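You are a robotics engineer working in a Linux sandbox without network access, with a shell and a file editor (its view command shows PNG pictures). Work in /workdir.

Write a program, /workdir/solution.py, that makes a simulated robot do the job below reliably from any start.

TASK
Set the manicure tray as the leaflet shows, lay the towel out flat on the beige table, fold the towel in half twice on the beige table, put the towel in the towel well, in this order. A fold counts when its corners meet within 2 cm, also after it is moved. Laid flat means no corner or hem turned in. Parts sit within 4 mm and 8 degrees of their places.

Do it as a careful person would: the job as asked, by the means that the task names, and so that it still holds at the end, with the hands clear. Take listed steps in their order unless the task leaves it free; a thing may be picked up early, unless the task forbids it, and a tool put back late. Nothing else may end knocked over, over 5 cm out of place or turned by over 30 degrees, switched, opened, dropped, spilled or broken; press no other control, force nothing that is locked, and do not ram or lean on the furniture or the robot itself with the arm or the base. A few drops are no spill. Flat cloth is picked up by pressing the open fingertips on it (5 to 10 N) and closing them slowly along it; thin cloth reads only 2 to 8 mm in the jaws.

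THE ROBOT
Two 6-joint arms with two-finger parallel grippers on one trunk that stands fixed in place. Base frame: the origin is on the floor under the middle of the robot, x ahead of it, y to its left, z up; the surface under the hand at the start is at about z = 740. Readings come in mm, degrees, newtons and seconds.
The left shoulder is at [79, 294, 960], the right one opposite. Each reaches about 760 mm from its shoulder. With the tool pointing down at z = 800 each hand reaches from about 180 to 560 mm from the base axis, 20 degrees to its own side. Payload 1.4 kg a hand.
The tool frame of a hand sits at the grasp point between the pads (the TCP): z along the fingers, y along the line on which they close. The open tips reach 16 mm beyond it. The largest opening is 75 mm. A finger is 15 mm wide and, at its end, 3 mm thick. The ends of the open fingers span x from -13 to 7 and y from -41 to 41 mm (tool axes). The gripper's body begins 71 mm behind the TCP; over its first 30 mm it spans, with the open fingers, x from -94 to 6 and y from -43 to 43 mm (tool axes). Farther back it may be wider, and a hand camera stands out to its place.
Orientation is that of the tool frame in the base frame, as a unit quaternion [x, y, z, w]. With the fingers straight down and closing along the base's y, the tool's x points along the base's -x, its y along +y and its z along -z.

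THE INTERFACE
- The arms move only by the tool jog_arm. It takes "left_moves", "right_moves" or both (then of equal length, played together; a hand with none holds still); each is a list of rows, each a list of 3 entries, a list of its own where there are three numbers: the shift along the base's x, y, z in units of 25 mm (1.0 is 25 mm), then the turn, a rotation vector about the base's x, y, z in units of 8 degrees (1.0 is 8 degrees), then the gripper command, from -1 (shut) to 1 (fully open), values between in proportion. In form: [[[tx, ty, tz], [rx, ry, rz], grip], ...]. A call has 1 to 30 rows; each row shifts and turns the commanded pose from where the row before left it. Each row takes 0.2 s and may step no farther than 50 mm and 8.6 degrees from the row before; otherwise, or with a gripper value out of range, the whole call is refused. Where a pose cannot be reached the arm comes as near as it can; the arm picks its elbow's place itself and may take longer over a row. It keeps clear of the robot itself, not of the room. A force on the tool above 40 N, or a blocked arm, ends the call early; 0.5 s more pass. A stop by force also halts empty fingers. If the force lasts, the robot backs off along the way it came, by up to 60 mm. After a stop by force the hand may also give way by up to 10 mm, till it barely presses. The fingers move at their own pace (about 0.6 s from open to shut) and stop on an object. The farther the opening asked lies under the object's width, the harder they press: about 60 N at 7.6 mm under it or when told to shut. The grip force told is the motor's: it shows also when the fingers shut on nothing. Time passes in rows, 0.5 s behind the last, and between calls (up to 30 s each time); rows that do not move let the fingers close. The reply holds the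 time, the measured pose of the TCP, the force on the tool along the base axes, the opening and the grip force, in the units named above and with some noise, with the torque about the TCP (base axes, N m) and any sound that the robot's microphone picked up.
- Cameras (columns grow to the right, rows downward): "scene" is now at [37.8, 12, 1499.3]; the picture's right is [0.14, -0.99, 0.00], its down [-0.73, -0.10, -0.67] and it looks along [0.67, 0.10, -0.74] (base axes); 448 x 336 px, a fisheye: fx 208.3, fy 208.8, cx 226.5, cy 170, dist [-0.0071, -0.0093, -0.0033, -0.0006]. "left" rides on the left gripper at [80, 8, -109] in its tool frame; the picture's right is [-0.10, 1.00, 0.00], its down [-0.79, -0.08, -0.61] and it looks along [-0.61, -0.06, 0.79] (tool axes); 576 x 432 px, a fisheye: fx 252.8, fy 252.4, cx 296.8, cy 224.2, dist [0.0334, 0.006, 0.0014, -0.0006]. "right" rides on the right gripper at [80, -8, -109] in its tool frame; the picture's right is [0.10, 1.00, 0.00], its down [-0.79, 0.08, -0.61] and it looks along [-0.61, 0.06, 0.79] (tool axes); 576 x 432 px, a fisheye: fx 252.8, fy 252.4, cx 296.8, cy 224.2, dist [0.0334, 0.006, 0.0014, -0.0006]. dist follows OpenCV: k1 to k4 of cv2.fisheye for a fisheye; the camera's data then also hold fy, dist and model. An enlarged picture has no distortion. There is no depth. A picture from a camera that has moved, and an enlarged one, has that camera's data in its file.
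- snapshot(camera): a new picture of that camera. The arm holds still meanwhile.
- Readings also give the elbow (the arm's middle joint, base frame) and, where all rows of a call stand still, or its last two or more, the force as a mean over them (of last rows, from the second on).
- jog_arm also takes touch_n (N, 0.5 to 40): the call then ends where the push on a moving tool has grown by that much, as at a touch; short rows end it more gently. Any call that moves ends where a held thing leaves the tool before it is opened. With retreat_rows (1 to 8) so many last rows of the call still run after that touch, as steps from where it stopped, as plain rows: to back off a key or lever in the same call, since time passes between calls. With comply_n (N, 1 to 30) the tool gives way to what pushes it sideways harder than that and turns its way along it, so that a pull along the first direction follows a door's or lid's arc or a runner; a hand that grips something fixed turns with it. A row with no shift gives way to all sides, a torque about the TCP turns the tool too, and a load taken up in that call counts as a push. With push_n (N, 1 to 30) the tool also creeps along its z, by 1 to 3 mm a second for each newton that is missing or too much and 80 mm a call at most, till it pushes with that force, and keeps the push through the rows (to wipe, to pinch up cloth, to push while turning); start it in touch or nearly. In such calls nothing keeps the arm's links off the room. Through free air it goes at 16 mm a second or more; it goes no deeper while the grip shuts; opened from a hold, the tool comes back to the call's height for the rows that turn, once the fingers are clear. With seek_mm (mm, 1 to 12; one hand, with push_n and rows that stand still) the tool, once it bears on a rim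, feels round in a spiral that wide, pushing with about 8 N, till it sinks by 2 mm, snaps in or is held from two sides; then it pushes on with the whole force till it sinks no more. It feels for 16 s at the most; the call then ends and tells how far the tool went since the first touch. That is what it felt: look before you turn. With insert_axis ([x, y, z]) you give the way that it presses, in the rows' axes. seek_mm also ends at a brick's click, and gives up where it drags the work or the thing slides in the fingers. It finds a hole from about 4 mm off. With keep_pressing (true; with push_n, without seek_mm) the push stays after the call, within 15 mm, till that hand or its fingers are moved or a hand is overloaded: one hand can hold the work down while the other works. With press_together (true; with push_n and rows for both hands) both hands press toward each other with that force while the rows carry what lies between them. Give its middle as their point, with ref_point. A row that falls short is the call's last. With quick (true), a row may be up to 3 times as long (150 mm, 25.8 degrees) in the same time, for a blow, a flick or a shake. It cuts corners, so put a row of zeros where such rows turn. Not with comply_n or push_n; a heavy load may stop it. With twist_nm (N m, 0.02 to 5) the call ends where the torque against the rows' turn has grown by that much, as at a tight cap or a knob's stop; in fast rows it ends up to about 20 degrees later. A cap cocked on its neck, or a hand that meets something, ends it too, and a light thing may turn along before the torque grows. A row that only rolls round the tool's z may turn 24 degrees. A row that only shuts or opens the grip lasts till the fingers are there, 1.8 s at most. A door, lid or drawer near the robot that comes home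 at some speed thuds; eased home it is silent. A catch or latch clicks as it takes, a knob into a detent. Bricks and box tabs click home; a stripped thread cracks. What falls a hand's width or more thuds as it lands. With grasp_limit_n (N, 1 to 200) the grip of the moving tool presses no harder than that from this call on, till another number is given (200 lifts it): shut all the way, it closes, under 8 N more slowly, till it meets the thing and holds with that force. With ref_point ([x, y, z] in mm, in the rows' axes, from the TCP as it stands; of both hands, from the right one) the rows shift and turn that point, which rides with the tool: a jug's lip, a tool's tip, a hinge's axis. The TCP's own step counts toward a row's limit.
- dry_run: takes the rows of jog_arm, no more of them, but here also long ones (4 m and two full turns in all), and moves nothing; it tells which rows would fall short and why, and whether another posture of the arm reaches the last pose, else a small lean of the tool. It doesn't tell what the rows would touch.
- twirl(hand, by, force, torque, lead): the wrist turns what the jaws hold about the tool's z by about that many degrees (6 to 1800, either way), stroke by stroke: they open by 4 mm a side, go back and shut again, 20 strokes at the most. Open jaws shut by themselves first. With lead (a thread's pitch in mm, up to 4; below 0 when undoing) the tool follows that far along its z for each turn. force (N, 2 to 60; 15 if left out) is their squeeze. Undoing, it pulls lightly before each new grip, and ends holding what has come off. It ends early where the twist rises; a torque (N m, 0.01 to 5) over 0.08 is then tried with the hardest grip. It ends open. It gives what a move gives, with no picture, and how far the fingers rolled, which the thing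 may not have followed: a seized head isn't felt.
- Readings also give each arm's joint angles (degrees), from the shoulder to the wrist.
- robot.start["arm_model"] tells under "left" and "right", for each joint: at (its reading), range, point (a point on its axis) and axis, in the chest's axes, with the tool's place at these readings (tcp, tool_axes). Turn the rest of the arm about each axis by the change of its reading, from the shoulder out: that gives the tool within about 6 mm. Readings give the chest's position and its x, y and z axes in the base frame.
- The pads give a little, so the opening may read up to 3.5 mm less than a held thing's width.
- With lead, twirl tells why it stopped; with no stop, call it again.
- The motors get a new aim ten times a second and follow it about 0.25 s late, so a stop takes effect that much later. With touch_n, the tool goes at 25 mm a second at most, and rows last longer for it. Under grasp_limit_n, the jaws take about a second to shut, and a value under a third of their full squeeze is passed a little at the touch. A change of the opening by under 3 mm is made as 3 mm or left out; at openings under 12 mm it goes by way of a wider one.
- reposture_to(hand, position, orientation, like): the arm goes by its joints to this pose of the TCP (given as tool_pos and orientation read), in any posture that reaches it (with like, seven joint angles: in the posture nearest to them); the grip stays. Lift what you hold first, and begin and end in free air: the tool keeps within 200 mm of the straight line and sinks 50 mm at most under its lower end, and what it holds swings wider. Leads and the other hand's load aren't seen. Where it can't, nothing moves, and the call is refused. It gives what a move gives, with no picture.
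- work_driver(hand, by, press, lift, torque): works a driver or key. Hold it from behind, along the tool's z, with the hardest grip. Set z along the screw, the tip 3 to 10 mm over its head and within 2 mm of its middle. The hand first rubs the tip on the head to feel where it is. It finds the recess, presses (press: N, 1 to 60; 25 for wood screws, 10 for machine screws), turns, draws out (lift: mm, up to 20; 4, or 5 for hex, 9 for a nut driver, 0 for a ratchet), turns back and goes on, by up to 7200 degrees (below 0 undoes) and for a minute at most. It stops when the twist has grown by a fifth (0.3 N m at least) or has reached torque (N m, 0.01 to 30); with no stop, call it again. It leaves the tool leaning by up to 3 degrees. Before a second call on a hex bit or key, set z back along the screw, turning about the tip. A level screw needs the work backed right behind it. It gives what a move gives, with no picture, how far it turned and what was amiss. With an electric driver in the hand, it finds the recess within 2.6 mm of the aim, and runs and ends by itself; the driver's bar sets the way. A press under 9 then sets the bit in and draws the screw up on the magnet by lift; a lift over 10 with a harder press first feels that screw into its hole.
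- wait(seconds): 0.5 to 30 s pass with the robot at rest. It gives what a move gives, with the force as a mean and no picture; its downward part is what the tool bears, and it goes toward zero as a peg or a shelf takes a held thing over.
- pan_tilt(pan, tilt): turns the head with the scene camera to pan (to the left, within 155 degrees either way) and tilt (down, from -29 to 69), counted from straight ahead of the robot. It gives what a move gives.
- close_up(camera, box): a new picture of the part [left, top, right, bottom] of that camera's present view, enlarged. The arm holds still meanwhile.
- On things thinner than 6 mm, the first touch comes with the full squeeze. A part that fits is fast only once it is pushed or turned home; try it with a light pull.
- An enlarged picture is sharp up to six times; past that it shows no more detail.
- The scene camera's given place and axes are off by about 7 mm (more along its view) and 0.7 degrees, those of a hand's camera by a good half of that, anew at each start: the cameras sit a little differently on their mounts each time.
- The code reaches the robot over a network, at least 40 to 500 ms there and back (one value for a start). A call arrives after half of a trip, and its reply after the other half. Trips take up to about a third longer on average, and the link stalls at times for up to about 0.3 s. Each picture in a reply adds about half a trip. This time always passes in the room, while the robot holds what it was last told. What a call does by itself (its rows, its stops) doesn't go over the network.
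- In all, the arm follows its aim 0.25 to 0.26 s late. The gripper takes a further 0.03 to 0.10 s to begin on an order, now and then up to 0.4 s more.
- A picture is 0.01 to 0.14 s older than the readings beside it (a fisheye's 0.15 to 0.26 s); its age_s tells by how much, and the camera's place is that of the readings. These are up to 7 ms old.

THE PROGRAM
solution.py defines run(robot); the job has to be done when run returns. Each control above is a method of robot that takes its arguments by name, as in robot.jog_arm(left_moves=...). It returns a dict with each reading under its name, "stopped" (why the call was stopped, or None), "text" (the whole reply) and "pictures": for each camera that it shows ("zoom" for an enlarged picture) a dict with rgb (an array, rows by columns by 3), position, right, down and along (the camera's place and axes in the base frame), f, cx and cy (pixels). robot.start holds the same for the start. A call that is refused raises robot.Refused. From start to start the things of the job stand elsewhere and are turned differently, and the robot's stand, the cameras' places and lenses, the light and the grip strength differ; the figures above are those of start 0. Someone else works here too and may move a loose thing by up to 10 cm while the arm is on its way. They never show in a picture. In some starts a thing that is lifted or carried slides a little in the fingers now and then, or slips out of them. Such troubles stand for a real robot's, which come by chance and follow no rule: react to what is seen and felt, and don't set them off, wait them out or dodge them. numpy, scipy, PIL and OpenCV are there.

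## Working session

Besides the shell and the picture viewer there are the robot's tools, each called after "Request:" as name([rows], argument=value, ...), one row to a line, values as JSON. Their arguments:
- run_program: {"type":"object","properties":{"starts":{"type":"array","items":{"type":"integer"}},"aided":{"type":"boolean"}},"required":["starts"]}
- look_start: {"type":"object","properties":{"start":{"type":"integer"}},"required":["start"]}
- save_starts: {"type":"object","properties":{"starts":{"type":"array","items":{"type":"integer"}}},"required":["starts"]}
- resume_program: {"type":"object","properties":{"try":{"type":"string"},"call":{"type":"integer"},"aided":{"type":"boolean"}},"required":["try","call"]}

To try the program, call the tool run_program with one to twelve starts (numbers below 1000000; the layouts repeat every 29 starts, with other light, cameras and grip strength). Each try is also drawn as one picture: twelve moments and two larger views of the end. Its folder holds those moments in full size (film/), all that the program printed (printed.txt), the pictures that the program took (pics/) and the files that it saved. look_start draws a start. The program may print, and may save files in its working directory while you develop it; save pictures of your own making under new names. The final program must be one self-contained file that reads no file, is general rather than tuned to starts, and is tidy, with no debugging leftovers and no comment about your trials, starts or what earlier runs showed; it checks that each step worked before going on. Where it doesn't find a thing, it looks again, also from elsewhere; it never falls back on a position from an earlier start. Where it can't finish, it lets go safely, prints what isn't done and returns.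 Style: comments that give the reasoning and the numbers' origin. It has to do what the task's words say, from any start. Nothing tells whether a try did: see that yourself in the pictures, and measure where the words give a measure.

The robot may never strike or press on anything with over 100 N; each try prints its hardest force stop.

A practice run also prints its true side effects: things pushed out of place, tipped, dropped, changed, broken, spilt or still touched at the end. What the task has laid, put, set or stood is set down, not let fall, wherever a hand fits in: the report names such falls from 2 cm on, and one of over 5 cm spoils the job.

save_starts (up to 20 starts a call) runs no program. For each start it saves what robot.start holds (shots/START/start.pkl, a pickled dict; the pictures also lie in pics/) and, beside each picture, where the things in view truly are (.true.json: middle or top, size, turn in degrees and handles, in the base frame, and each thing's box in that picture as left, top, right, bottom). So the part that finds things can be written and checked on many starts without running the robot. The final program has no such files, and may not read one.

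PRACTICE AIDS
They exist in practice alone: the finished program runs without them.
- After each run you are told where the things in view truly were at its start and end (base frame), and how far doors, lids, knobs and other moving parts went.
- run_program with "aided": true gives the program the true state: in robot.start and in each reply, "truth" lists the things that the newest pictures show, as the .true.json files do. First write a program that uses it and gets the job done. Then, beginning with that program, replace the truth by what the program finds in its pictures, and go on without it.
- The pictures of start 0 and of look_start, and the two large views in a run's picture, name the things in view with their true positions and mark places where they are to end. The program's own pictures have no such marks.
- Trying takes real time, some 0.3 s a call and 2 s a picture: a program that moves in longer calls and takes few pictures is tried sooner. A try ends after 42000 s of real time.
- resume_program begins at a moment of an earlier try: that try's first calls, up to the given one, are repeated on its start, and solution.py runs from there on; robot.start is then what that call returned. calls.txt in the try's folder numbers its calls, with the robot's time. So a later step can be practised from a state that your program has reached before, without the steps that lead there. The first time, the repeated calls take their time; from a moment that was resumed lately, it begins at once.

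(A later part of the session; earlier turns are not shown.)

```bash
cd /workdir && wc -l src/*.py && cat src/n_towel.py
```

```text
  112 src/a_geom.py
   49 src/b_cam.py
   61 src/c_edges.py
  127 src/d_tray.py
  278 src/e_arm.py
  192 src/f_room.py
  241 src/g_rig.py
  262 src/m_cloth.py
  329 src/n_towel.py
  117 src/o_fold.py
 1768 total


TOWEL_LONG, TOWEL_SHORT = 332.0, 260.0
DEPTH, INSET = 40.0, 15.0                       # a corner is pinned this far behind its hem and from its side
HANG = TOWEL_LONG - DEPTH
RIGHT_SHOULDER = np.array([60.0, -300.0])


class Outline:
    """The towel's outline on the table, in mm, with its pointed places."""

    def __init__(self, points):
        self.points = points                    # 1 mm apart, anticlockwise
        self.area = abs(cv2.contourArea(points.astype(np.float32)))
        self.middle = points.mean(0)

    def angles(self, span):
        """The inner angle at each point between the points span mm before and after it."""
        back, on = np.roll(self.points, span, 0) - self.points, np.roll(self.points, -span, 0) - self.points
        return np.degrees(np.arctan2(on[:, 0] * back[:, 1] - on[:, 1] * back[:, 0], (on * back).sum(1))) % 360

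    def tips(self):
        sharp = self.angles(6) + self.angles(10) + self.angles(18)
        least = sharp == ndimage.minimum_filter1d(sharp, 41, mode="wrap")
        return [Tip(self, k) for k in np.nonzero(least & (self.angles(10) < 140))[0]]

    def farthest(self, xy):
        return Tip(self, np.linalg.norm(self.points - xy, axis=1).argmax())

    def stretch(self, first, last):
        """The points from one index on to another."""
        return self.points[np.arange(first, first + (last - first) % len(self.points) + 1) % len(self.points)]

    def rectangle(self):
        """Middle, the axis nearest to the base's x, and the sizes along and across it."""
        middle, sizes, turn = cv2.minAreaRect(self.points.astype(np.float32))
        swap = abs(wrap(turn, 180)) > 45
        return np.array(middle), rz(wrap(turn, 90))[:2, 0], np.array(sizes[::-1] if swap else sizes)


class Tip:
    """A pointed place on an outline. It is crisp if two straight hems meet there squarely."""

    def __init__(self, outline, index):
        self.index, self.xy = index, outline.points[index]
        before, after = outline.stretch(index - 45, index - 8), outline.stretch(index + 8, index + 45)
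        self.inward = unit(unit(before[20] - self.xy) + unit(after[-21] - self.xy))
        if self.inward @ left_of(after[0] - before[-1]) < 0:
            self.inward = -self.inward
        self.hems = ways = unit(before[:10].mean(0) - before[-10:].mean(0)), unit(after[-10:].mean(0) - after[:10].mean(0))
        self.angle = math.degrees(math.acos(np.clip(ways[0] @ ways[1], -1, 1)))
        blunt = max(abs((self.xy - side.mean(0)) @ left_of(way)) for side, way in zip((before, after), ways))
        self.crisp = bool(abs(self.angle - 90) < 17 and blunt < 5)


class Hem:
    """A stretch of an outline that may be a hem, and the ways to hold each of its ends.

    A crisp corner or a straight side is one layer. Any other place may be turned under, so two
    are taken there. A hold is (inset from the end, place, inward, opening, layers, give)."""

    def __init__(self, outline, first, last):
        self.length = np.linalg.norm(last.xy - first.xy)
        along = (last.xy - first.xy) / self.length
        self.inward, self.ends, corners = left_of(along), [], []
        bow = np.abs((outline.stretch(first.index, last.index) - first.xy) @ self.inward).max()
        for tip, way, (own_way, own_inward) in ((first, along, first.hems[::-1]), (last, -along, last.hems)):
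            corners.append(tip.crisp and own_way @ way > 0.7)
            if corners[-1]:
                holds = [(mm, tip.xy + DEPTH * own_inward + mm * own_way, own_inward, DEPTH + 14, 1, 30) for mm in (INSET, 30, 48)]
            elif tip.angle < 140:
                crosswise = left_of(tip.inward) * np.sign(left_of(tip.inward) @ self.inward)
                holds = [(30, tip.xy + 30 * self.inward + 30 * way, self.inward, 64.0, 2, 30)]
                holds += [(mm, tip.xy + mm * tip.inward, crosswise, 48.0, 0, 90) for mm in (28, 50)]
            else:
                depth, layers = (DEPTH, 1) if bow < 7 else (27, 2)
                holds = [(mm, tip.xy + depth * self.inward + mm * way, self.inward, 56.0, layers, 30) for mm in (0, 25)]
            self.ends.append(holds)
        # The right hand takes the end that is nearer to it.
        self.sense = 1 if np.linalg.norm(first.xy - RIGHT_SHOULDER) > np.linalg.norm(last.xy - RIGHT_SHOULDER) else -1
        self.ends, corners, self.crisp = self.ends[::-self.sense], corners[::-self.sense], sum(corners)
        self.whole = self.crisp == 2 and self.length > TOWEL_SHORT - 28
        # A wavy hem is up to a twelfth longer than it looks. Cloth that is left over hangs beyond the end that is no corner.
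        self.cloth = TOWEL_SHORT + 4 if self.whole else min(self.length * (1 + min(bow, 12) / 150), TOWEL_SHORT)
        self.start = (TOWEL_SHORT - self.cloth) * (1 - corners[0] + corners[1]) / 2
        # The free hem comes to lie toward the robot; sides that face elsewhere are more likely folds.
        self.cost = bow + 0.2 * abs(self.length - TOWEL_SHORT) + 30 * (2 - self.crisp) + 8 * (1 - self.inward[0])
        self.holds = self.across = self.beside = None


def hems_of(outline):
    """The likely hems, the best first: between two tips, or from one tip along a side.

    A side is followed for as long as it is straight. In a heap it is followed for 195 mm:
    that is well short of the hem's other corner, where the next hem lies beneath."""
    tips, count = [tip for tip in outline.tips() if tip.angle < 125], len(outline.points)
    pairs = [(a, b) for a in tips for b in tips
             if 150 < np.linalg.norm(a.xy - b.xy) < TOWEL_SHORT + (22 if a.crisp and b.crisp else -25)]
    for tip in tips:
        for sense in (1, -1):
            onward = (tip.index + sense * np.arange(count // 2)) % count
            side = outline.points[onward] - tip.xy
            far = np.maximum.accumulate(np.linalg.norm(side, axis=1))
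            straight = [k for k in range(115, 246, 10) if tip.crisp and k < len(side)
                        and np.abs(side[:k] @ left_of(unit(side[k]))).max() < 6]
            for k in {k - 15 for k in straight[-1:]} | {(far > 195).argmax()} - {0}:
                pairs.append((tip, Tip(outline, onward[k]))[::sense])
    hems = [Hem(outline, a, b) for a, b in pairs if (b.index - a.index) % count < np.linalg.norm(a.xy - b.xy) + 90]
    return sorted(hems, key=lambda hem: hem.cost)


class Site:
    """A place for the flat towel: its near right corner, and the ways along and across it."""

    def __init__(self, origin, ahead):
        self.origin, self.ahead, self.left = np.array(origin), np.array(ahead), left_of(ahead)

    def at(self, along, across):
        return self.origin + along * self.ahead + across * self.left

    def reach(self, radius):
        """How far along the right hem the right hand gets, within this radius of its shoulder."""
        d = self.at(0, INSET) - RIGHT_SHOULDER
        return math.sqrt(max(radius ** 2 - (d @ self.left) ** 2, 0.0)) - d @ self.ahead


def best_site(rig, length, side=0):
    """A site between the tray and the wall, turned so that the right hand reaches along all of it, and its cost.

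    That hand gets 740 mm from its shoulder in the air, and 650 mm on the table. With side, 1 or -1,
    there must also be room to pinch the left or the right edge from outside, near the front."""
    x, y, turn = combinations(np.arange(230, 345, 5.0), np.arange(0, 340, 4.0), np.arange(-20, 11 if side else 5, 2.5))
    axes, origin = rz(turn), np.c_[x, y, np.full(len(x), CLOTH_Z)]

    def place(along, across):
        return origin + along * axes[..., 0] + across * axes[..., 1]

    def free(points):
        return np.min([solid.distance(points) for name, solid in rig.room.solids.items() if name != "wall"], 0)

    border = np.array([place(u, 0) for u in range(0, length + 1, 30)] + [place(u, v) for u in (0, length) for v in range(0, 261, 52)])
    things, front, wall = free(border).min(0), border[..., 0].min(0) - rig.front, rig.side - border[..., 1].max(0)
    short = [(740 - np.linalg.norm(place(length, INSET)[:, :2] - RIGHT_SHOULDER, axis=1), 1.0), (things - 30, 0.4), (front - 28, 0.5),
             (630 - np.linalg.norm(place(DEPTH, INSET)[:, :2] - RIGHT_SHOULDER, axis=1), 2.0), (wall - 55, 0.3),
             (things - 10, 5.0), (front - 12, 5.0), (wall - 10, 5.0), (x - 245, 0.3)]
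    if side:
        pinch = rig.side - place(60, TOWEL_SHORT)[:, 1] if side > 0 else free(place(60, 0))
        short += [(pinch - 45, 3.0), (pinch - 65, 0.4), (things - 45, 0.2)]
    cost = 0.2 * np.abs(turn) + 0.01 * (x + y) - sum(weight * np.minimum(room, 0) for room, weight in short)
    return Site(origin[cost.argmin(), :2], axes[cost.argmin(), :2, 0]), cost.min()


class Towel:
    def __init__(self, rig):
        self.rig, self.hands = rig, ClothHands(rig)
        self.left, self.right = rig.arms["left"], rig.arms["right"]
        self.site = best_site(rig, 360)[0]
        self.patch = None

    @staticmethod
    def purple(rgb, table):
        c = log_colour(rgb) - table
        return np.minimum(c[..., 2] - c[..., 1], 3 * (c[..., 0] - c[..., 1]) + 0.3)

    def look(self, z=CLOTH_Z - 1):
        self.rig.rest_both()
        return self.see(z)

    def rough_plan(self):
        return Plan(self.rig.overview(), (100, -700), (950, 640), CLOTH_Z, 4.0)

    def see(self, z=CLOTH_Z - 1):
        rig, plan = self.rig, self.rough_plan()
        self.patch = self.purple(plan.rgb, rig.table_colour()) > 0.25
        rough = self.outline(plan, rig.table_colour()).points
        low, high = rough.min(0) - 25, rough.max(0) + 25
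        view = rig.close_view(np.array([[x, y, CLOTH_Z] for x in (low[0], high[0]) for y in (low[1], high[1])]), 0)
        self.plan = Plan(view, low, high, z, 0.7)
        return self.outline(self.plan, rig.table_colour())

    def still_there(self):
        """Raises if over 15 square cm of purple now show more than 16 mm from where it was seen."""
        now = self.purple(self.rough_plan().rgb, self.rig.table_colour()) > 0.4
        if (ndimage.binary_opening(now, iterations=2) & ~ndimage.binary_dilation(self.patch, iterations=4)).sum() > 95:
            raise Trouble("the towel has been moved")

    def outline(self, plan, table):
        """The outline of the largest purple patch, drawn half way between its colour and the table's."""
        score = cv2.GaussianBlur(self.purple(plan.rgb, table) * plan.seen, (0, 0), 0.8)
        level = 0.5 * np.median(score[score > 0.3]) if (score > 0.3).any() else 1.0
        rings = cv2.findContours((score > level).astype(np.uint8), cv2.RETR_EXTERNAL, cv2.CHAIN_APPROX_NONE)[0]
        ring = max(rings, key=cv2.contourArea, default=None)
        if ring is None or cv2.contourArea(ring) * plan.mm ** 2 < 2000:
            raise Trouble("the towel is not in view")
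        ring = ring[:, 0] if cv2.contourArea(ring, oriented=True) > 0 else ring[::-1, 0]
        ring = ndimage.gaussian_filter1d(plan.to_mm(ring), 1.2, axis=0, mode="wrap")
        along = np.r_[0, np.cumsum(np.linalg.norm(np.diff(np.vstack([ring, ring[:1]]), axis=0), axis=1))]
        return Outline(np.array([np.interp(np.arange(0, along[-1]), along[:-1], c, period=along[-1]) for c in ring.T]).T)

    def is_flat(self, outline):
        sizes = np.sort(outline.rectangle()[2])
        return (sum(tip.crisp for tip in outline.tips()) == 4 and outline.area > 0.92 * sizes.prod()
                and outline.area > 0.955 * TOWEL_LONG * TOWEL_SHORT)

    def plan_hem(self, hem, site=None):
        """Picks a hold for each hand such that both fit at once; tells whether there is such a pair."""
        site, hands = site or self.site, self.hands
        goals = [(site.at(150, across), hem.sense * site.ahead) for across in (INSET, TOWEL_SHORT - INSET)]
        best = np.inf
        for right_inset, *right in hem.ends[0]:
            for pinch in hands.pinches(self.right, *right, goals[0])[:18:3]:
                joints = [self.right.inverse(*pose) for pose in (pinch.hover(), pinch.pose(10.0))]
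                centres, radii = arm_shapes(self.right, joints, pinch.opening)
                shapes = np.hstack(centres.swapaxes(0, 1)), np.tile(radii + 6, 2)
                for left_inset, *left in hem.ends[1]:
                    # Each mm of cloth that hangs beyond a hand counts like one of crowding.
                    cost = pinch.cost + 2 * (right_inset + left_inset)
                    ways = hands.pinches(self.left, *left, goals[1], shapes) if cost + 8 < best else []
                    if ways and cost + ways[0].cost < best:
                        best, hem.beside = cost + ways[0].cost, shapes
                        hem.holds = {self.right: (*right, goals[0]), self.left: (*left, goals[1])}
                        hem.across = {self.right: hem.start + right_inset, self.left: hem.start + hem.cloth - left_inset}
        return best < np.inf

    def take_hem(self, hem):
        self.hands.take(self.left, *hem.holds[self.left], hem.beside, self.still_there)
        self.hands.take(self.right, *hem.holds[self.right], None, self.still_there)
        self.hands.carry({arm: [self.hands.holding(arm) + 60 * UP] for arm in hem.holds}, 22)

    def tip_hold(self, tip, depths=(28, 45, 65)):
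        """How the left hand can take a tip, or None: a crisp one along its middle line, a bunched one from both sides."""
        holds = [(tip.xy + 50 * tip.inward, tip.inward, 60.0, 1, 30)] * tip.crisp
        holds += [(tip.xy + depth * tip.inward, left_of(tip.inward), 48.0, 0, 70) for depth in depths]
        return next((hold for hold in holds if self.hands.pinches(self.left, *hold)), None)

    def carry_hem(self, hem, way, step, level=False, still=2, site=None):
        """Both hands take the held hem through points given as (along the site, height)."""
        site = site or self.site
        ways = {arm: np.array([at(site.at(along, hem.across[arm]), TABLE_Z + height)
                               for along, height in way]) for arm in (self.right, self.left)}
        # High up, the left hand has to pass the window sill.
        high = (ways[self.left][:, 2] > 900) & (ways[self.left][:, 0] < self.rig.front + 290)
        ways[self.left][high, 1] = np.minimum(ways[self.left][high, 1], self.rig.side - 66)
        self.hands.carry(ways, step, {arm: hem.sense * site.ahead for arm in ways}, level, still)

    def lay_toward(self, hem):
        """Hangs the towel from a short hem and lays it toward the robot, dragging it a little to smooth it."""
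        self.take_hem(hem)
        far = min(HANG + 95, self.site.reach(738))
        self.carry_hem(hem, [(far / 2, HANG + 55), (far, HANG + 40)], 24, still=4)
        self.carry_hem(hem, [(far - 5, HANG + 10), (far - 150, HANG - 55), (DEPTH + 40, 50), (DEPTH, 10)], 16, True)
        self.hands.let_go({self.right: -self.site.ahead, self.left: -self.site.ahead})

    def turn_over(self, hem):
        """Hangs the towel from a short hem and lays it away from the robot: the free hem comes to lie near.

        The way falls slowly at first, so that the free hem trails and is not overrun."""
        self.take_hem(hem)
        self.carry_hem(hem, [(40, HANG + 60), (-20, HANG + 60)], 24, still=4)
        far, end = min(HANG + 20, self.site.reach(730)), min(HANG + 20, self.site.reach(675))
        self.carry_hem(hem, [(-10, HANG + 25), (180, HANG - 50), (far, max(60, HANG + 60 - far)), (end, 16)], 16, True)
        self.hands.let_go({self.right: self.site.ahead, self.left: self.site.ahead}, 40.0, 0.0)

    def shift(self, outline, hem):
        """Drags the towel by a leading tip till the hem's nearer end is where the right hand gets at it.

        If no such tip can be taken, as when it lies on the tray, the other end pulls it clear first."""
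        arm, way = self.left, self.site.at(70, 65) - hem.ends[0][0][1]
        ends = [outline.farthest(outline.middle)]
        ends.append(outline.farthest(ends[0].xy))
        leading = [tip for tip in outline.tips() + ends if tip.inward @ unit(way) < -0.2]
        holds = [(self.tip_hold(tip), way) for tip in sorted(leading, key=lambda tip: tip.inward @ unit(way) - tip.crisp)[:3]]
        holds += [(self.tip_hold(tip), 70 * unit(self.site.left - tip.inward)) for tip in sorted(ends, key=lambda tip: -tip.xy[1])]
        hold, way = next((pair for pair in holds if pair[0]), (None, None))
        if hold is None:
            raise NoWay("the left hand cannot get at the towel")
        self.hands.take(arm, *hold, check=self.still_there)
        start = self.hands.holding(arm)
        end = np.clip(start[:2] + way, [self.rig.front + 55, -np.inf], [np.inf, self.rig.side - 50])
        self.hands.carry({arm: [start + 20 * UP, at(end, TABLE_Z + 25), at(end, TABLE_Z + 18)]}, 16, {arm: hold[1]})
        self.hands.let_go({arm: -hold[1] * hold[3]}, 50.0 if hold[3] else 40.0, 0.0)

    def draw_out(self, outline, turn):
        """Hangs the towel from one point and lays it toward the robot: its farthest corner trails.

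        Crisp and far tips go first: a fold opens only from its crease, which lies on the far side.
        Each turn takes another tip, so that the same heap does not come back."""
        arm, site = self.left, self.site
        tips = sorted(outline.tips() + [outline.farthest(outline.middle)], key=lambda tip: -tip.xy[0] - 400 * tip.crisp)
        holds = [hold for hold in map(self.tip_hold, tips[:4]) if hold] + [(outline.middle, site.left, 60.0, 0, 90)]
        self.hands.take(arm, *holds[turn % len(holds)], check=self.still_there)
        start, far, end = self.hands.holding(arm), site.at(min(520, 765 - site.origin[0]), 150), site.at(50, 65)
        self.hands.carry({arm: [start + 60 * UP, at((start[:2] + far) / 2, 1080), at(far, 1160)]}, 28, still=4)
        self.hands.carry({arm: [at(far + (end - far) * 0.33, 1050), at(site.at(75, 70), 775), at(end, 758)]}, 22, level=True)
        self.hands.let_go({arm: -site.ahead}, 40.0, 12.0)

    def next_step(self, outline, done, folded):
        """What the towel's outline allows next, and with what; done are the steps so far, None for a failed one."""
        hems = [hem for hem in hems_of(outline) if hem.cost < 120][:6]
        stuck = done[-2:] == [None] * 2 or done[-4:] == [self.turn_over] * 4 or folded
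        # A far better hem that is out of reach is worth dragging the towel for, twice at most.
        patient = self.shift not in done[-2:-1]
        for hem in hems * (not stuck):
            if hem.cost > hems[0].cost + 22 and patient:
                break
            if self.plan_hem(hem):
                ready = hem.whole and hem.sense > 0 and done[-2:] != [self.lay_toward] * 2
                return self.lay_toward if ready else self.turn_over, (hem,)
        if hems and patient and not stuck:
            return self.shift, (outline, hems[0])
        return self.draw_out, (outline, done.count(self.draw_out) + done.count(None) // 3)

    def put_down(self, trouble):
        """After a mishap: lowers what is still held on to the table, and lets go."""
        print("Towel:", trouble)
        for arm in list(self.hands.held):
            if arm.opening < EMPTY:
                self.hands.let_go({arm: np.zeros(2)}, 40.0)
        held = list(self.hands.held)
        if held and max(self.hands.holding(arm)[2] for arm in held) > TABLE_Z + 40:
            if len(held) == 2:
                self.hands.let_go({held.pop(held.index(self.right)): np.zeros(2)}, 40.0)
            arm, end = held[0], self.site.at(60, 90 if held[0] is self.left else 30)
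            self.rig.go_rest("right" if arm is self.left else "left")
            height = self.hands.holding(arm)[2] - TABLE_Z
            far = end + self.site.ahead * min(height, 200)
            self.hands.carry({arm: [at(far, TABLE_Z + max(height, 60)), at(end, TABLE_Z + 20)]}, 20)
        if held:
            self.hands.let_go({arm: np.zeros(2) for arm in held}, 40.0)
```

```bash
cd /workdir && cat src/o_fold.py && cat /tmp/pt.py
```

```text
# Outlines (length and width) between which the corners of a fold can meet within 2 cm. True
# folds measure 172 by 268 and 180 by 140, with the layers' thickness and the tubes at the creases.
FOLDED = {1: ((160, 255), (186, 286)), 2: ((160, 122), (198, 158))}
INNER_SHIFT = 11.0


class Folding:
    """Folds the flat towel twice and puts it in the well.

    Each flap is let go a little above the layer under it: there the pinched loop springs
    open freely, while on the cloth it would stay as a wave or drag that layer along."""

    def __init__(self, towel):
        self.towel, self.rig, self.hands, self.arm = towel, towel.rig, towel.hands, towel.left
        R, p = tray_pose(self.rig.tray)
        self.well, self.to_holes = (p + R @ at(WELL_CENTRE, 0))[:2], R[:2, 1]
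        # The second fold starts at the left edge (side 1) or at the right one, and leaves its spine on that side.
        # The spine leads into the well, and the wrist turns it there by about 105 degrees at most.
        sites = []
        for side in (1, -1):
            site, cost = best_site(self.rig, 210, side)
            turn = wrap(direction(self.to_holes) - direction(side * site.left)) - self.arm.heading(self.well)
            sites.append((cost + 40 * (abs(turn) > 105), side, site))
        _, self.side, self.site = min(sites, key=lambda choice: choice[0])

    def is_folded(self, outline, times):
        sizes, (low, high) = outline.rectangle()[2], FOLDED[times]
        return (sizes > low).all() and (sizes < high).all() and outline.area > 0.86 * sizes.prod()

    def beyond_well(self, outline):
        """By how many mm the outline passes the well's rim."""
        return (np.abs((outline.points - self.well) @ np.c_[left_of(self.to_holes), self.to_holes]) - WELL_HALF).max()

    def first_fold(self, outline):
        """Hangs the towel from its near hem, lays its lower half down, and brings the held hem back to the free one."""
        towel, site = self.towel, self.site
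        hems = sorted((hem for hem in hems_of(outline) if hem.whole), key=lambda hem: hem.ends[0][0][1] @ site.ahead)
        if not hems or not towel.plan_hem(hems[0], site):
            raise Trouble("the hands cannot get at the near hem")
        hem = hems[0]
        towel.take_hem(hem)
        towel.carry_hem(hem, [(40, HANG + 45), (-10, HANG + 45)], 24, still=4, site=site)
        # The way goes a little too far at first, so that the free hem is drawn out flat.
        towel.carry_hem(hem, [(0, HANG + 10), (120, HANG - 45), (225, 122), (205, 132)], 14, True, site=site)
        tips = [tip.xy for tip in towel.see().tips() if tip.crisp]
        right, left = (min(tips, key=lambda xy: np.linalg.norm(xy - site.at(15, across)), default=site.origin) for across in (0, TOWEL_SHORT))
        if abs(np.linalg.norm(left - right) - TOWEL_SHORT) > 20:
            raise Trouble("the free hem has not come down flat")
        across = unit(left - right)
        # In the second fold the inner layer needs 20 mm less cloth, so it is laid toward the side that stays.
        landed = Site((right + left - across * TOWEL_SHORT) / 2 - self.side * INNER_SHIFT * across, -left_of(across))
        towel.carry_hem(hem, [(166, 130), (104, 86), (DEPTH - 6, 34)], 10, True, site=landed)
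        self.hands.let_go({arm: -landed.ahead for arm in hem.holds}, 50.0, 0.0)

    def second_fold(self, outline):
        """Takes both layers at a side edge, near their corners, and lays them over on the other edge."""
        middle, ahead, (length, width) = outline.rectangle()
        outward, depth = self.side * left_of(ahead), DEPTH + 4
        near, reach = middle + (38 - length / 2) * ahead, width / 2 - depth
        self.hands.take(self.arm, near + reach * outward, -outward, depth + 14, 2, 20, check=self.towel.still_there)
        # Up and down at about 45 degrees the flap hangs slack and pulls at nothing. The tube of
        # the first fold turns the flap by a few degrees, which the 8 mm toward the robot make up for.
        way = [(0.8 * reach, 0, 30), (0, -4, reach + 14), (-0.55 * reach, -6, 0.45 * reach + 30), (3 - reach, -8, 44)]
        self.hands.carry({self.arm: [at(near + s * outward + k * ahead, TABLE_Z + z) for s, k, z in way]}, 10, {self.arm: -outward}, True)
        self.hands.let_go({self.arm: -outward}, 50.0, 0.0)

    def put_in_well(self, outline):
        """Carries the towel by its spine, which holds all layers, and draws it in over a rim so that they all trail."""
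        arm, hands, floor = self.arm, self.hands, TABLE_Z + TRAY_FLOOR
        middle, ahead, (_, width) = outline.rectangle()
        spine = self.side * left_of(ahead)
        hold, hang = width / 2 - 42, width - 42
        hands.take(arm, middle + hold * spine, -spine, 54.0, 4, 10, (self.well, -self.to_holes), check=self.towel.still_there)
        over = middle + (hold - 0.6 * hang) * spine
        hands.carry({arm: [at(middle + (hold - 10) * spine, TABLE_Z + 50), at(over, TABLE_Z + hang + 15), at(over, 1010)]}, 14, {arm: -spine}, True)
        for lead in (self.to_holes, -self.to_holes):
            way = [at(self.well + (hold + s) * lead, z) for s, z in
                   ((-170, 1000), (-170, floor + hang + 50), (-110, floor + 112), (-50, floor + 70), (0, floor + 36))]
            try:
                hands.carry({arm: way}, 12, {arm: -lead}, True, exact=True)
                break
            except NoWay:
                continue
        else:
            hands.carry({arm: [at(over, TABLE_Z + hang + 50), at(middle + (hold + 40) * spine, TABLE_Z + 36)]}, 12, {arm: -spine}, True)
            hands.let_go({arm: spine}, 40.0, 0.0)
            raise Trouble("the hand finds no way into the well")
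        hands.let_go({arm: lead}, 44.0, 0.0)

    def finish(self):
        """Looks, and takes the step that what it sees calls for, till the towel is in the well."""
        towel, done, folds = self.towel, [], 0
        for _ in range(26):
            if done[-1:] == [self.put_in_well]:
                beyond = self.beyond_well(towel.look(TABLE_Z + 22))
                if beyond > 12:
                    raise Trouble("the towel lies %.0f mm over the well's rim" % beyond)
                return
            outline = towel.look()
            if folds and self.is_folded(outline, folds) and done[-3:] != [None] * 3:
                step, arguments = self.second_fold if folds == 1 else self.put_in_well, (outline,)
            elif towel.is_flat(outline) and done[-2:] != [None] * 2:
                folds, step, arguments = 0, self.first_fold, (outline,)
            else:
                step, arguments = towel.next_step(outline, done, folds > 0)
                folds = 0
            try:
                towel.last = step.__name__
                step(*arguments)
                done.append(step)
                folds += step in (self.first_fold, self.second_fold)
            except Trouble as trouble:
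                done.append(None)
                towel.put_down(trouble)
        raise Trouble("the towel would not lie flat and fold")
import sys; ns=list(map(int,sys.argv[1:])); sys.argv=sys.argv[:1]
src=open('/workdir/tools/plan_test.py').read(); exec(src[:src.index("if __name__")])
o0,c0=pickle.load(open('/workdir/runs/026_start19/t01.pkl','rb'))[2:]
def rect(S,u0,u1,v0,v1): return poly([S.at(u0,v0),S.at(u1,v0),S.at(u1,v1),S.at(u0,v1)])
for n in ns:
    m,rig=fake(n); T=Towel(rig); F=Folding(T); c=np.array(m.truth['towel']['own_corners'])[:,:2]
    R=rz(direction(c[0]-c[2])-direction(c0[0,:2]-c0[2,:2]))[:2,:2]; o=Outline((o0-c0[2,:2])@R.T+c[2]); t0=time.process_time(); msg=[]; S=T.site; G=F.site
    def heap():
        st,a=T.next_step(o,[],False); msg.append(st.__name__+(' %.0f %.0f'%(a[0].length,a[0].cost) if st.__name__=='turn_over' else '')); st(*a)
    def toward():
        st,a=T.next_step(rect(S,40,260,0,260),[],False); msg.append(st.__name__); st(*a)
    for name,f in (('heap',heap),('toward',toward),('f1',lambda:F.first_fold(rect(S,0,332,0,260))),('f2',lambda:F.second_fold(rect(G,15,187,0,266))),
                   ('well',lambda:F.put_in_well(rect(G,10,190,*((0,140) if F.side>0 else (126,266)))))):
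        T.still_there=lambda:None; T.see=lambda: rect(G,15,180,0,260)
        try: f(); rig.rest_both()
        except Trouble as e:
            msg.append((name,str(e),[a.pose()[0].round().tolist() for a in rig.arms.values()])); m,rig=fake(n); T=Towel(rig); F=Folding(T)
    print(n,F.side,G.origin,'%.0f'%direction(G.ahead),'cpu %.0f'%(time.process_time()-t0),msg,flush=True)
```

```bash
cd /workdir && cat src/m_cloth.py
```

```text
CLOTH_Z = TABLE_Z + 4.0                         # the top of one layer
LAYER = 3.0                                     # one layer's thickness under a finger


def at(xy, z):
    return np.array([xy[0], xy[1], z], float)


def direction(v):
    return np.degrees(np.arctan2(v[..., 1], v[..., 0]))


def left_of(v):
    return np.array([-v[1], v[0]])


def nearness(gaps):
    """Cost of coming near things; under 6 mm it outweighs all else."""
    return 0.04 * np.clip(25 - gaps, 0, None) ** 2 + 1000 * (gaps < 6)


def strain(arm, joints):
    """Cost of coming near the joints' limits."""
    return 0.15 * np.clip(10 - arm.margin(np.asarray(joints)), 0, None) ** 2


class Pinch:
    """Where the hand stands as it closes on cloth.

    On a heap (no layers given) both fingers close on xy. At a hem the inner finger
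    pins the layers at xy while the outer one sweeps along the table and pushes them up."""

    def __init__(self, xy, inward, yaw, pitch, opening, layers):
        self.xy, self.inward, self.opening, self.layers = np.array(xy[:2]), inward, opening, layers
        self.yaw, self.R, self.edge = yaw, tool_R(yaw, pitch), np.clip(0.6 * pitch - 3, -9, 6)
        self.hold = np.array([self.edge, 0.0, 13.0])        # where the cloth leaves the fingers (tool axes)
        self.cost = self.askew = 0.0

    def pose(self, width):
        width = max(width, 5.0 + 2 * LAYER * self.layers)
        turn = rot(np.cross(self.inward, UP) * math.asin(LAYER * self.layers / width))
        middle = at(self.xy, TABLE_Z + LAYER * max(self.layers, 1)) - turn @ self.inward * width / 2 * (self.layers > 0)
        return middle - turn @ self.R @ [self.edge, 0, TIP], turn @ self.R

    def hover(self):
        p, R = self.pose(self.opening)
        return p + 45 * UP, R

    def closing(self, inward):
        """The direction of the tool's y once the cloth is turned to run along inward."""
        return self.yaw + 90 + direction(inward) - direction(self.inward) + self.askew


class Postures:
    """Ways for an arm to hold cloth at about one point, with their costs."""

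    def __init__(self, points, axes, joints, gaps, cost=None, shapes=None):
        self.points, self.axes, self.joints, self.gaps, self.cost, self.shapes = points, axes, joints, gaps, cost, shapes


class Carriage:
    """The postures in which an arm can hold cloth along a way, and the best run through them."""

    PITCH, ROLL, SPIN = combinations([-20, -10, 0, 12, 25, 38, 50, 62, 75, 90], [-40, -25, -12, 0, 12, 25, 40], range(-108, 109, 18))
    # Where the hand has no room, the cloth may be held this far off the way.
    DODGES = np.array([[0, 0, 0], [0, 15, 8], [0, -15, 0], [0, 0, 25], [-30, 10, 0], [0, 15, 45], [-60, 15, 10], [0, 0, 75]], float)

    def __init__(self, room, arm, hold, points, closing, level):
        self.layers = [Postures(points[:1], arm.pose()[1][None], arm.joints()[None], room.gaps_to_things(arm, [arm.joints()], 10.0)[0])]
        for k, point in enumerate(points[1:], 1):
            R = tool_R(arm.heading(point), self.PITCH, self.ROLL) @ rz(self.SPIN)
            # Jaws that end turned against the cloth, or slanting, leave it twisted.
            late = (k / (len(points) - 1)) ** 4
            awkward = late * level * (0.03 * np.degrees(np.arcsin(R[:, 2, 1])) ** 2 + 30 * (1 + R[:, 2, 2]))
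            if closing is not None:
                awkward += late * 0.02 * wrap(direction(R[..., 1]) - closing) ** 2
            found = []
            for dodge in self.DODGES:
                joints = arm.inverse(point + dodge - R @ hold, R)
                # Only postures that the arm can get to from the last point are worth testing.
                some = (arm.margin(joints) > 3) & (spatial.distance.cdist(joints, self.layers[-1].joints, "chebyshev").min(1) < 45)
                if some.any():
                    gaps, (centres, radii) = room.gaps_to_things(arm, joints[some], 10.0)
                    cost = awkward[some] + strain(arm, joints[some]) + nearness(gaps) + (0.4 + 0.6 * late) * np.linalg.norm(dodge)
                    best = np.argsort(cost)[:400]
                    found.append((np.tile(point + dodge, (len(best), 1)), R[some][best], joints[some][best], gaps[best],
                                  cost[best], centres[:, best].swapaxes(0, 1)))
                    if cost.min() < 25 + 0.7 * np.linalg.norm(dodge):
                        break
            if not found:
                raise NoWay("the cloth cannot be carried so far")
            *columns, centres = map(np.concatenate, zip(*found))
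            self.layers.append(Postures(*columns, (centres.swapaxes(0, 1), radii)))
        self.keys = self.shapes = None

    def choose(self, others=None, caution=0.0):
        """Picks tool axes that change little and keep clear of the other arm's shapes."""
        best, backs = np.zeros(1), []
        for k, (last, layer) in enumerate(zip(self.layers, self.layers[1:])):
            turn = np.arccos(np.clip((layer.axes.reshape(-1, 9) @ last.axes.reshape(-1, 9).T - 1) / 2, -1, 1))
            # The camera, 150 mm from the cloth, must not swing farther than there is room at both ends.
            swing = np.clip(150 * turn - np.clip(layer.gaps[:, None], 8, None) - np.clip(last.gaps, 8, None), 0, None)
            total = (best + 0.008 * np.degrees(turn) ** 2 + 0.05 * swing ** 2
                     + 0.002 * spatial.distance.cdist(layer.joints, last.joints, "sqeuclidean"))
            best = total.min(1) + layer.cost + (nearness(gaps_between(layer.shapes, others[k]) - caution) if others else 0)
            backs.append(total.argmin(1))
        k, self.keys, self.shapes = best.argmin(), [], []
        for layer, back in zip(self.layers[:0:-1], backs[::-1]):
            self.keys.insert(0, (layer.points[k], layer.axes[k]))
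            self.shapes.insert(0, (layer.shapes[0][:, k], layer.shapes[1]))
            k = back[k]
        self.keys.insert(0, (self.layers[0].points[0], self.layers[0].axes[0]))


class ClothHands:
    """Pinching, carrying and letting go of cloth with one hand or both."""

    def __init__(self, rig):
        self.rig, self.room = rig, rig.room
        self.held = {}                          # the pinch of each arm that holds cloth

    def pinches(self, arm, xy, inward, opening, layers=0, give=40, end=None, beside=None):
        """The ways to pinch at xy, closing within give degrees of inward, the best first.

        With end, (place, inward), the wrist must also have room to turn the cloth that way;
        beside are the shapes of the other arm where that is to come."""
        found = []
        for off, sense, pitch in zip(*combinations(range(-give, give + 1, 10), (-90, 90), (-30, -20, -10, 0, 10, 20, 30, 38, 44, 49))):
            way = rz(off) @ at(inward, 0)
            pinch = Pinch(xy, way, direction(way) + sense, pitch, opening, layers)
            pinch.askew, pinch.cost = off, 16 * (off / max(give, 1)) ** 2 + 0.012 * pitch ** 2 * (1.5 if pitch < 0 else 1)
            if end:
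                pinch.cost += min(0.1 * max(abs(wrap(pinch.closing(end[1]) - 90 - arm.heading(end[0]))) - 95, 0) ** 2, 120)
            found.append(pinch)
        costs = np.array([pinch.cost for pinch in found])
        for width, poses in ((opening, [p.hover() for p in found]), (opening, [p.pose(opening) for p in found]),
                             (10.0, [p.pose(10.0) for p in found])):
            joints = arm.inverse(*map(np.array, zip(*poses)))
            costs[arm.margin(joints) < 2] = np.inf
            some = costs < 300
            if some.any():
                gaps, shapes = self.room.gaps_to_things(arm, joints[some], width)
                for other in [self.room.other_arm(arm)] + [beside] * (beside is not None):
                    gaps = np.minimum(gaps, gaps_between(shapes, other))
                costs[some] += (nearness(gaps) + strain(arm, joints[some])) / 3
        for pinch, cost in zip(found, costs):
            pinch.cost = cost
        return [found[k] for k in np.argsort(costs) if costs[k] < 300]

    def take(self, arm, xy, inward, opening, layers=0, give=40, end=None, beside=None, check=None):
        """Pinches the cloth; jaws that stay empty try again, wider and deeper."""
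        for more in (0.0, 7.0, 14.0):
            ways = self.pinches(arm, xy + inward * more * (layers > 0), inward, min(opening + more, 75.0), layers, give, end, beside)
            for pinch in ways[:2] + ways[3::4][:4]:
                try:
                    down = [arm.inverse(*pinch.pose(mm)) for mm in (pinch.opening, 10.0)]
                    self.room.travel(arm, arm.inverse(*pinch.hover()), pinch.opening, then=down)
                    break
                except NoWay:
                    continue
            else:
                raise Trouble("the %s hand cannot get at the cloth" % arm.hand)
            if check and not more:
                check()
            self.held[arm] = pinch
            if self.pinch(arm, pinch) > EMPTY + 0.5:
                return pinch
            self.let_go({arm: np.zeros(2)}, 30.0)
        raise Trouble("the %s hand got no cloth" % arm.hand)

    def pinch(self, arm, pinch, force=6.0):
        """Presses the open tips on the cloth and closes them slowly; returns what the jaws read."""
        p, R = pinch.pose(pinch.opening)
        arm.through([(p + 12 * UP, R)], step=12.0)
        arm.settle(p + 12 * UP, R, mm=1.5, tries=2)
        way = arm.commands(arm.solve(line([arm.pose(), (p, R)], 4.0)))
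        push = arm.pressing([0, 0, -force])
        widths = list(np.arange(pinch.opening - 4, 4, -4.0)) + [0.0] * 3
        closing = arm.commands(arm.solve([pinch.pose(mm) for mm in widths]), arm.inverse(p, R))
        try:
            drive({arm: (way + [way[-1] + push * k for k in (0.5, 1, 1)] + [q + push for q in closing],
                         [grip_for(mm) for mm in [pinch.opening] * (3 + len(way)) + widths])}, grasp_limit_n=200)
        except Trouble:
            if arm.opening >= EMPTY:
                raise
        return arm.opening

    def holding(self, arm):
        p, R = arm.pose()
        return p + R @ self.held[arm].hold

    def plan_carry(self, ways, spacing, step, inward, level):
        """True joint angles for each row, {arm: joints}, that take the cloth along its ways."""
        points = {arm: np.vstack([self.holding(arm), way]) for arm, way in ways.items()}
        length = np.max([np.linalg.norm(np.diff(p, axis=0), axis=1) for p in points.values()], 0)
        marks = np.concatenate([[0.0]] + [k + np.linspace(0, 1, int(mm / spacing) + 2)[1:] for k, mm in enumerate(length)])
        runs = {arm: Carriage(self.room, arm, self.held[arm].hold, np.array([np.interp(marks, np.arange(len(p)), c) for c in p.T]).T,
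                              None if inward is None else self.held[arm].closing(inward[arm]), level) for arm, p in points.items()}
        first, second = list(runs.values())[0], list(runs.values())[-1]
        if first is second:
            first.choose([self.room.other_arm(*ways)] * len(marks), self.room.caution)
        else:
            # Each arm in turn makes the best of where the other has chosen to be.
            second.choose()
            for one, other in ((first, second), (second, first)) * 2:
                one.choose(other.shapes, self.room.caution)
        keys = {arm: run.keys for arm, run in runs.items()}
        rows = np.max([[max(mm / step, deg / 6.0, 0.5) for mm, deg in map(pose_gap, way[:-1], way[1:])] for way in keys.values()], 0)
        ends = np.r_[0, np.cumsum(rows)]
        # Speed rises over the first three rows and falls over the last three, so that the cloth swings little.
        count = int(ends[-1]) + 4
        speed = np.minimum(1, np.minimum(np.arange(count) + 1, count - np.arange(count)) / 4)
        times = np.interp(np.cumsum(speed) / speed.sum() * ends[-1], ends, np.arange(len(ends)))
        poses = {arm: [between(way[k], way[k + 1], t - k) for t in times for k in [min(int(t), len(way) - 2)]] for arm, way in keys.items()}
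        return {arm: arm.solve([(p - R @ self.held[arm].hold, R) for p, R in way]) for arm, way in poses.items()}

    def carry(self, ways, step=20.0, inward=None, level=False, still=2, exact=False):
        """Takes the held cloth through points, {arm: points}, the hands in step with each other.

        With inward, {arm: direction}, the hands turn the cloth so; with level they end upright.
        With exact, nothing moves unless they can end within 18 mm and 15 degrees of what is asked."""
        for caution, spacing in ((0.0, 65.0), (10.0, 40.0), (24.0, 28.0)):
            with self.room.careful(caution):
                joints = self.plan_carry(ways, spacing, step, inward, level)
            gaps = [self.room.gaps_to_things(arm, [arm.joints()] + way, 10.0)[0] for arm, way in joints.items()]
            if all(g.min() > min(g[0], 6.0) - 5 for g in gaps) and allowed(joints):
                break
        else:
            raise NoWay("no clear way to carry the cloth")
        for arm, way in joints.items() if exact else ():
            (p, R), pinch = arm.forward(way[-1]), self.held[arm]
            if np.linalg.norm(p + R @ pinch.hold - ways[arm][-1]) > 18 or abs(wrap(direction(R[:, 1]) - pinch.closing(inward[arm]))) > 15:
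                raise NoWay("the hand cannot bring the cloth there")
        commands = {arm: arm.commands(way) for arm, way in joints.items()}
        drive({arm: (way + way[-1:] * still, [arm.grip] * (len(way) + still)) for arm, way in commands.items()})
        if min(arm.opening for arm in ways) < EMPTY:
            raise Trouble("the cloth slipped out")

    def let_go(self, ways, opening=50.0, wipe=30.0):
        """Opens with the inner finger at rest, then wipes the hem outward and rises; {arm: outward}."""
        plans = {}
        for arm, outward in ways.items():
            p, R = arm.pose()
            out = at(outward, 0)
            spread = (opening - arm.opening) / 2 * abs(R[:, 1] @ out)
            offsets = [out * spread * t for t in (0.2, 0.5, 0.8, 1, 1)] + [out * (spread + wipe * t) + 8 * UP for t in (0, 0.33, 0.66, 1)]
            offsets += [offsets[-1] + mm * UP for mm in (10, 25, 45)]
            joints = [arm.joints()]
            least = min(self.room.gaps(arm, joints, opening)[0] - 1, 12.0)
            for d in offsets:
                # Where a thing or a joint's limit is in the way, the hand only rises.
                here = arm.forward(joints[-1])[0]
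                for q in (arm.inverse(p + d, R), arm.inverse(at(here, p[2] + d[2]), R), joints[-1]):
                    if arm.margin(q) > 0 and self.room.gaps(arm, [q], opening)[0] > least:
                        break
                joints.append(q)
            widths = arm.opening + (opening - arm.opening) * np.minimum(1, np.arange(1, len(joints)) / 3.5)
            plans[arm] = arm.commands(joints[1:]), [grip_for(mm) for mm in widths]
            self.held.pop(arm, None)
        drive(plans)
```

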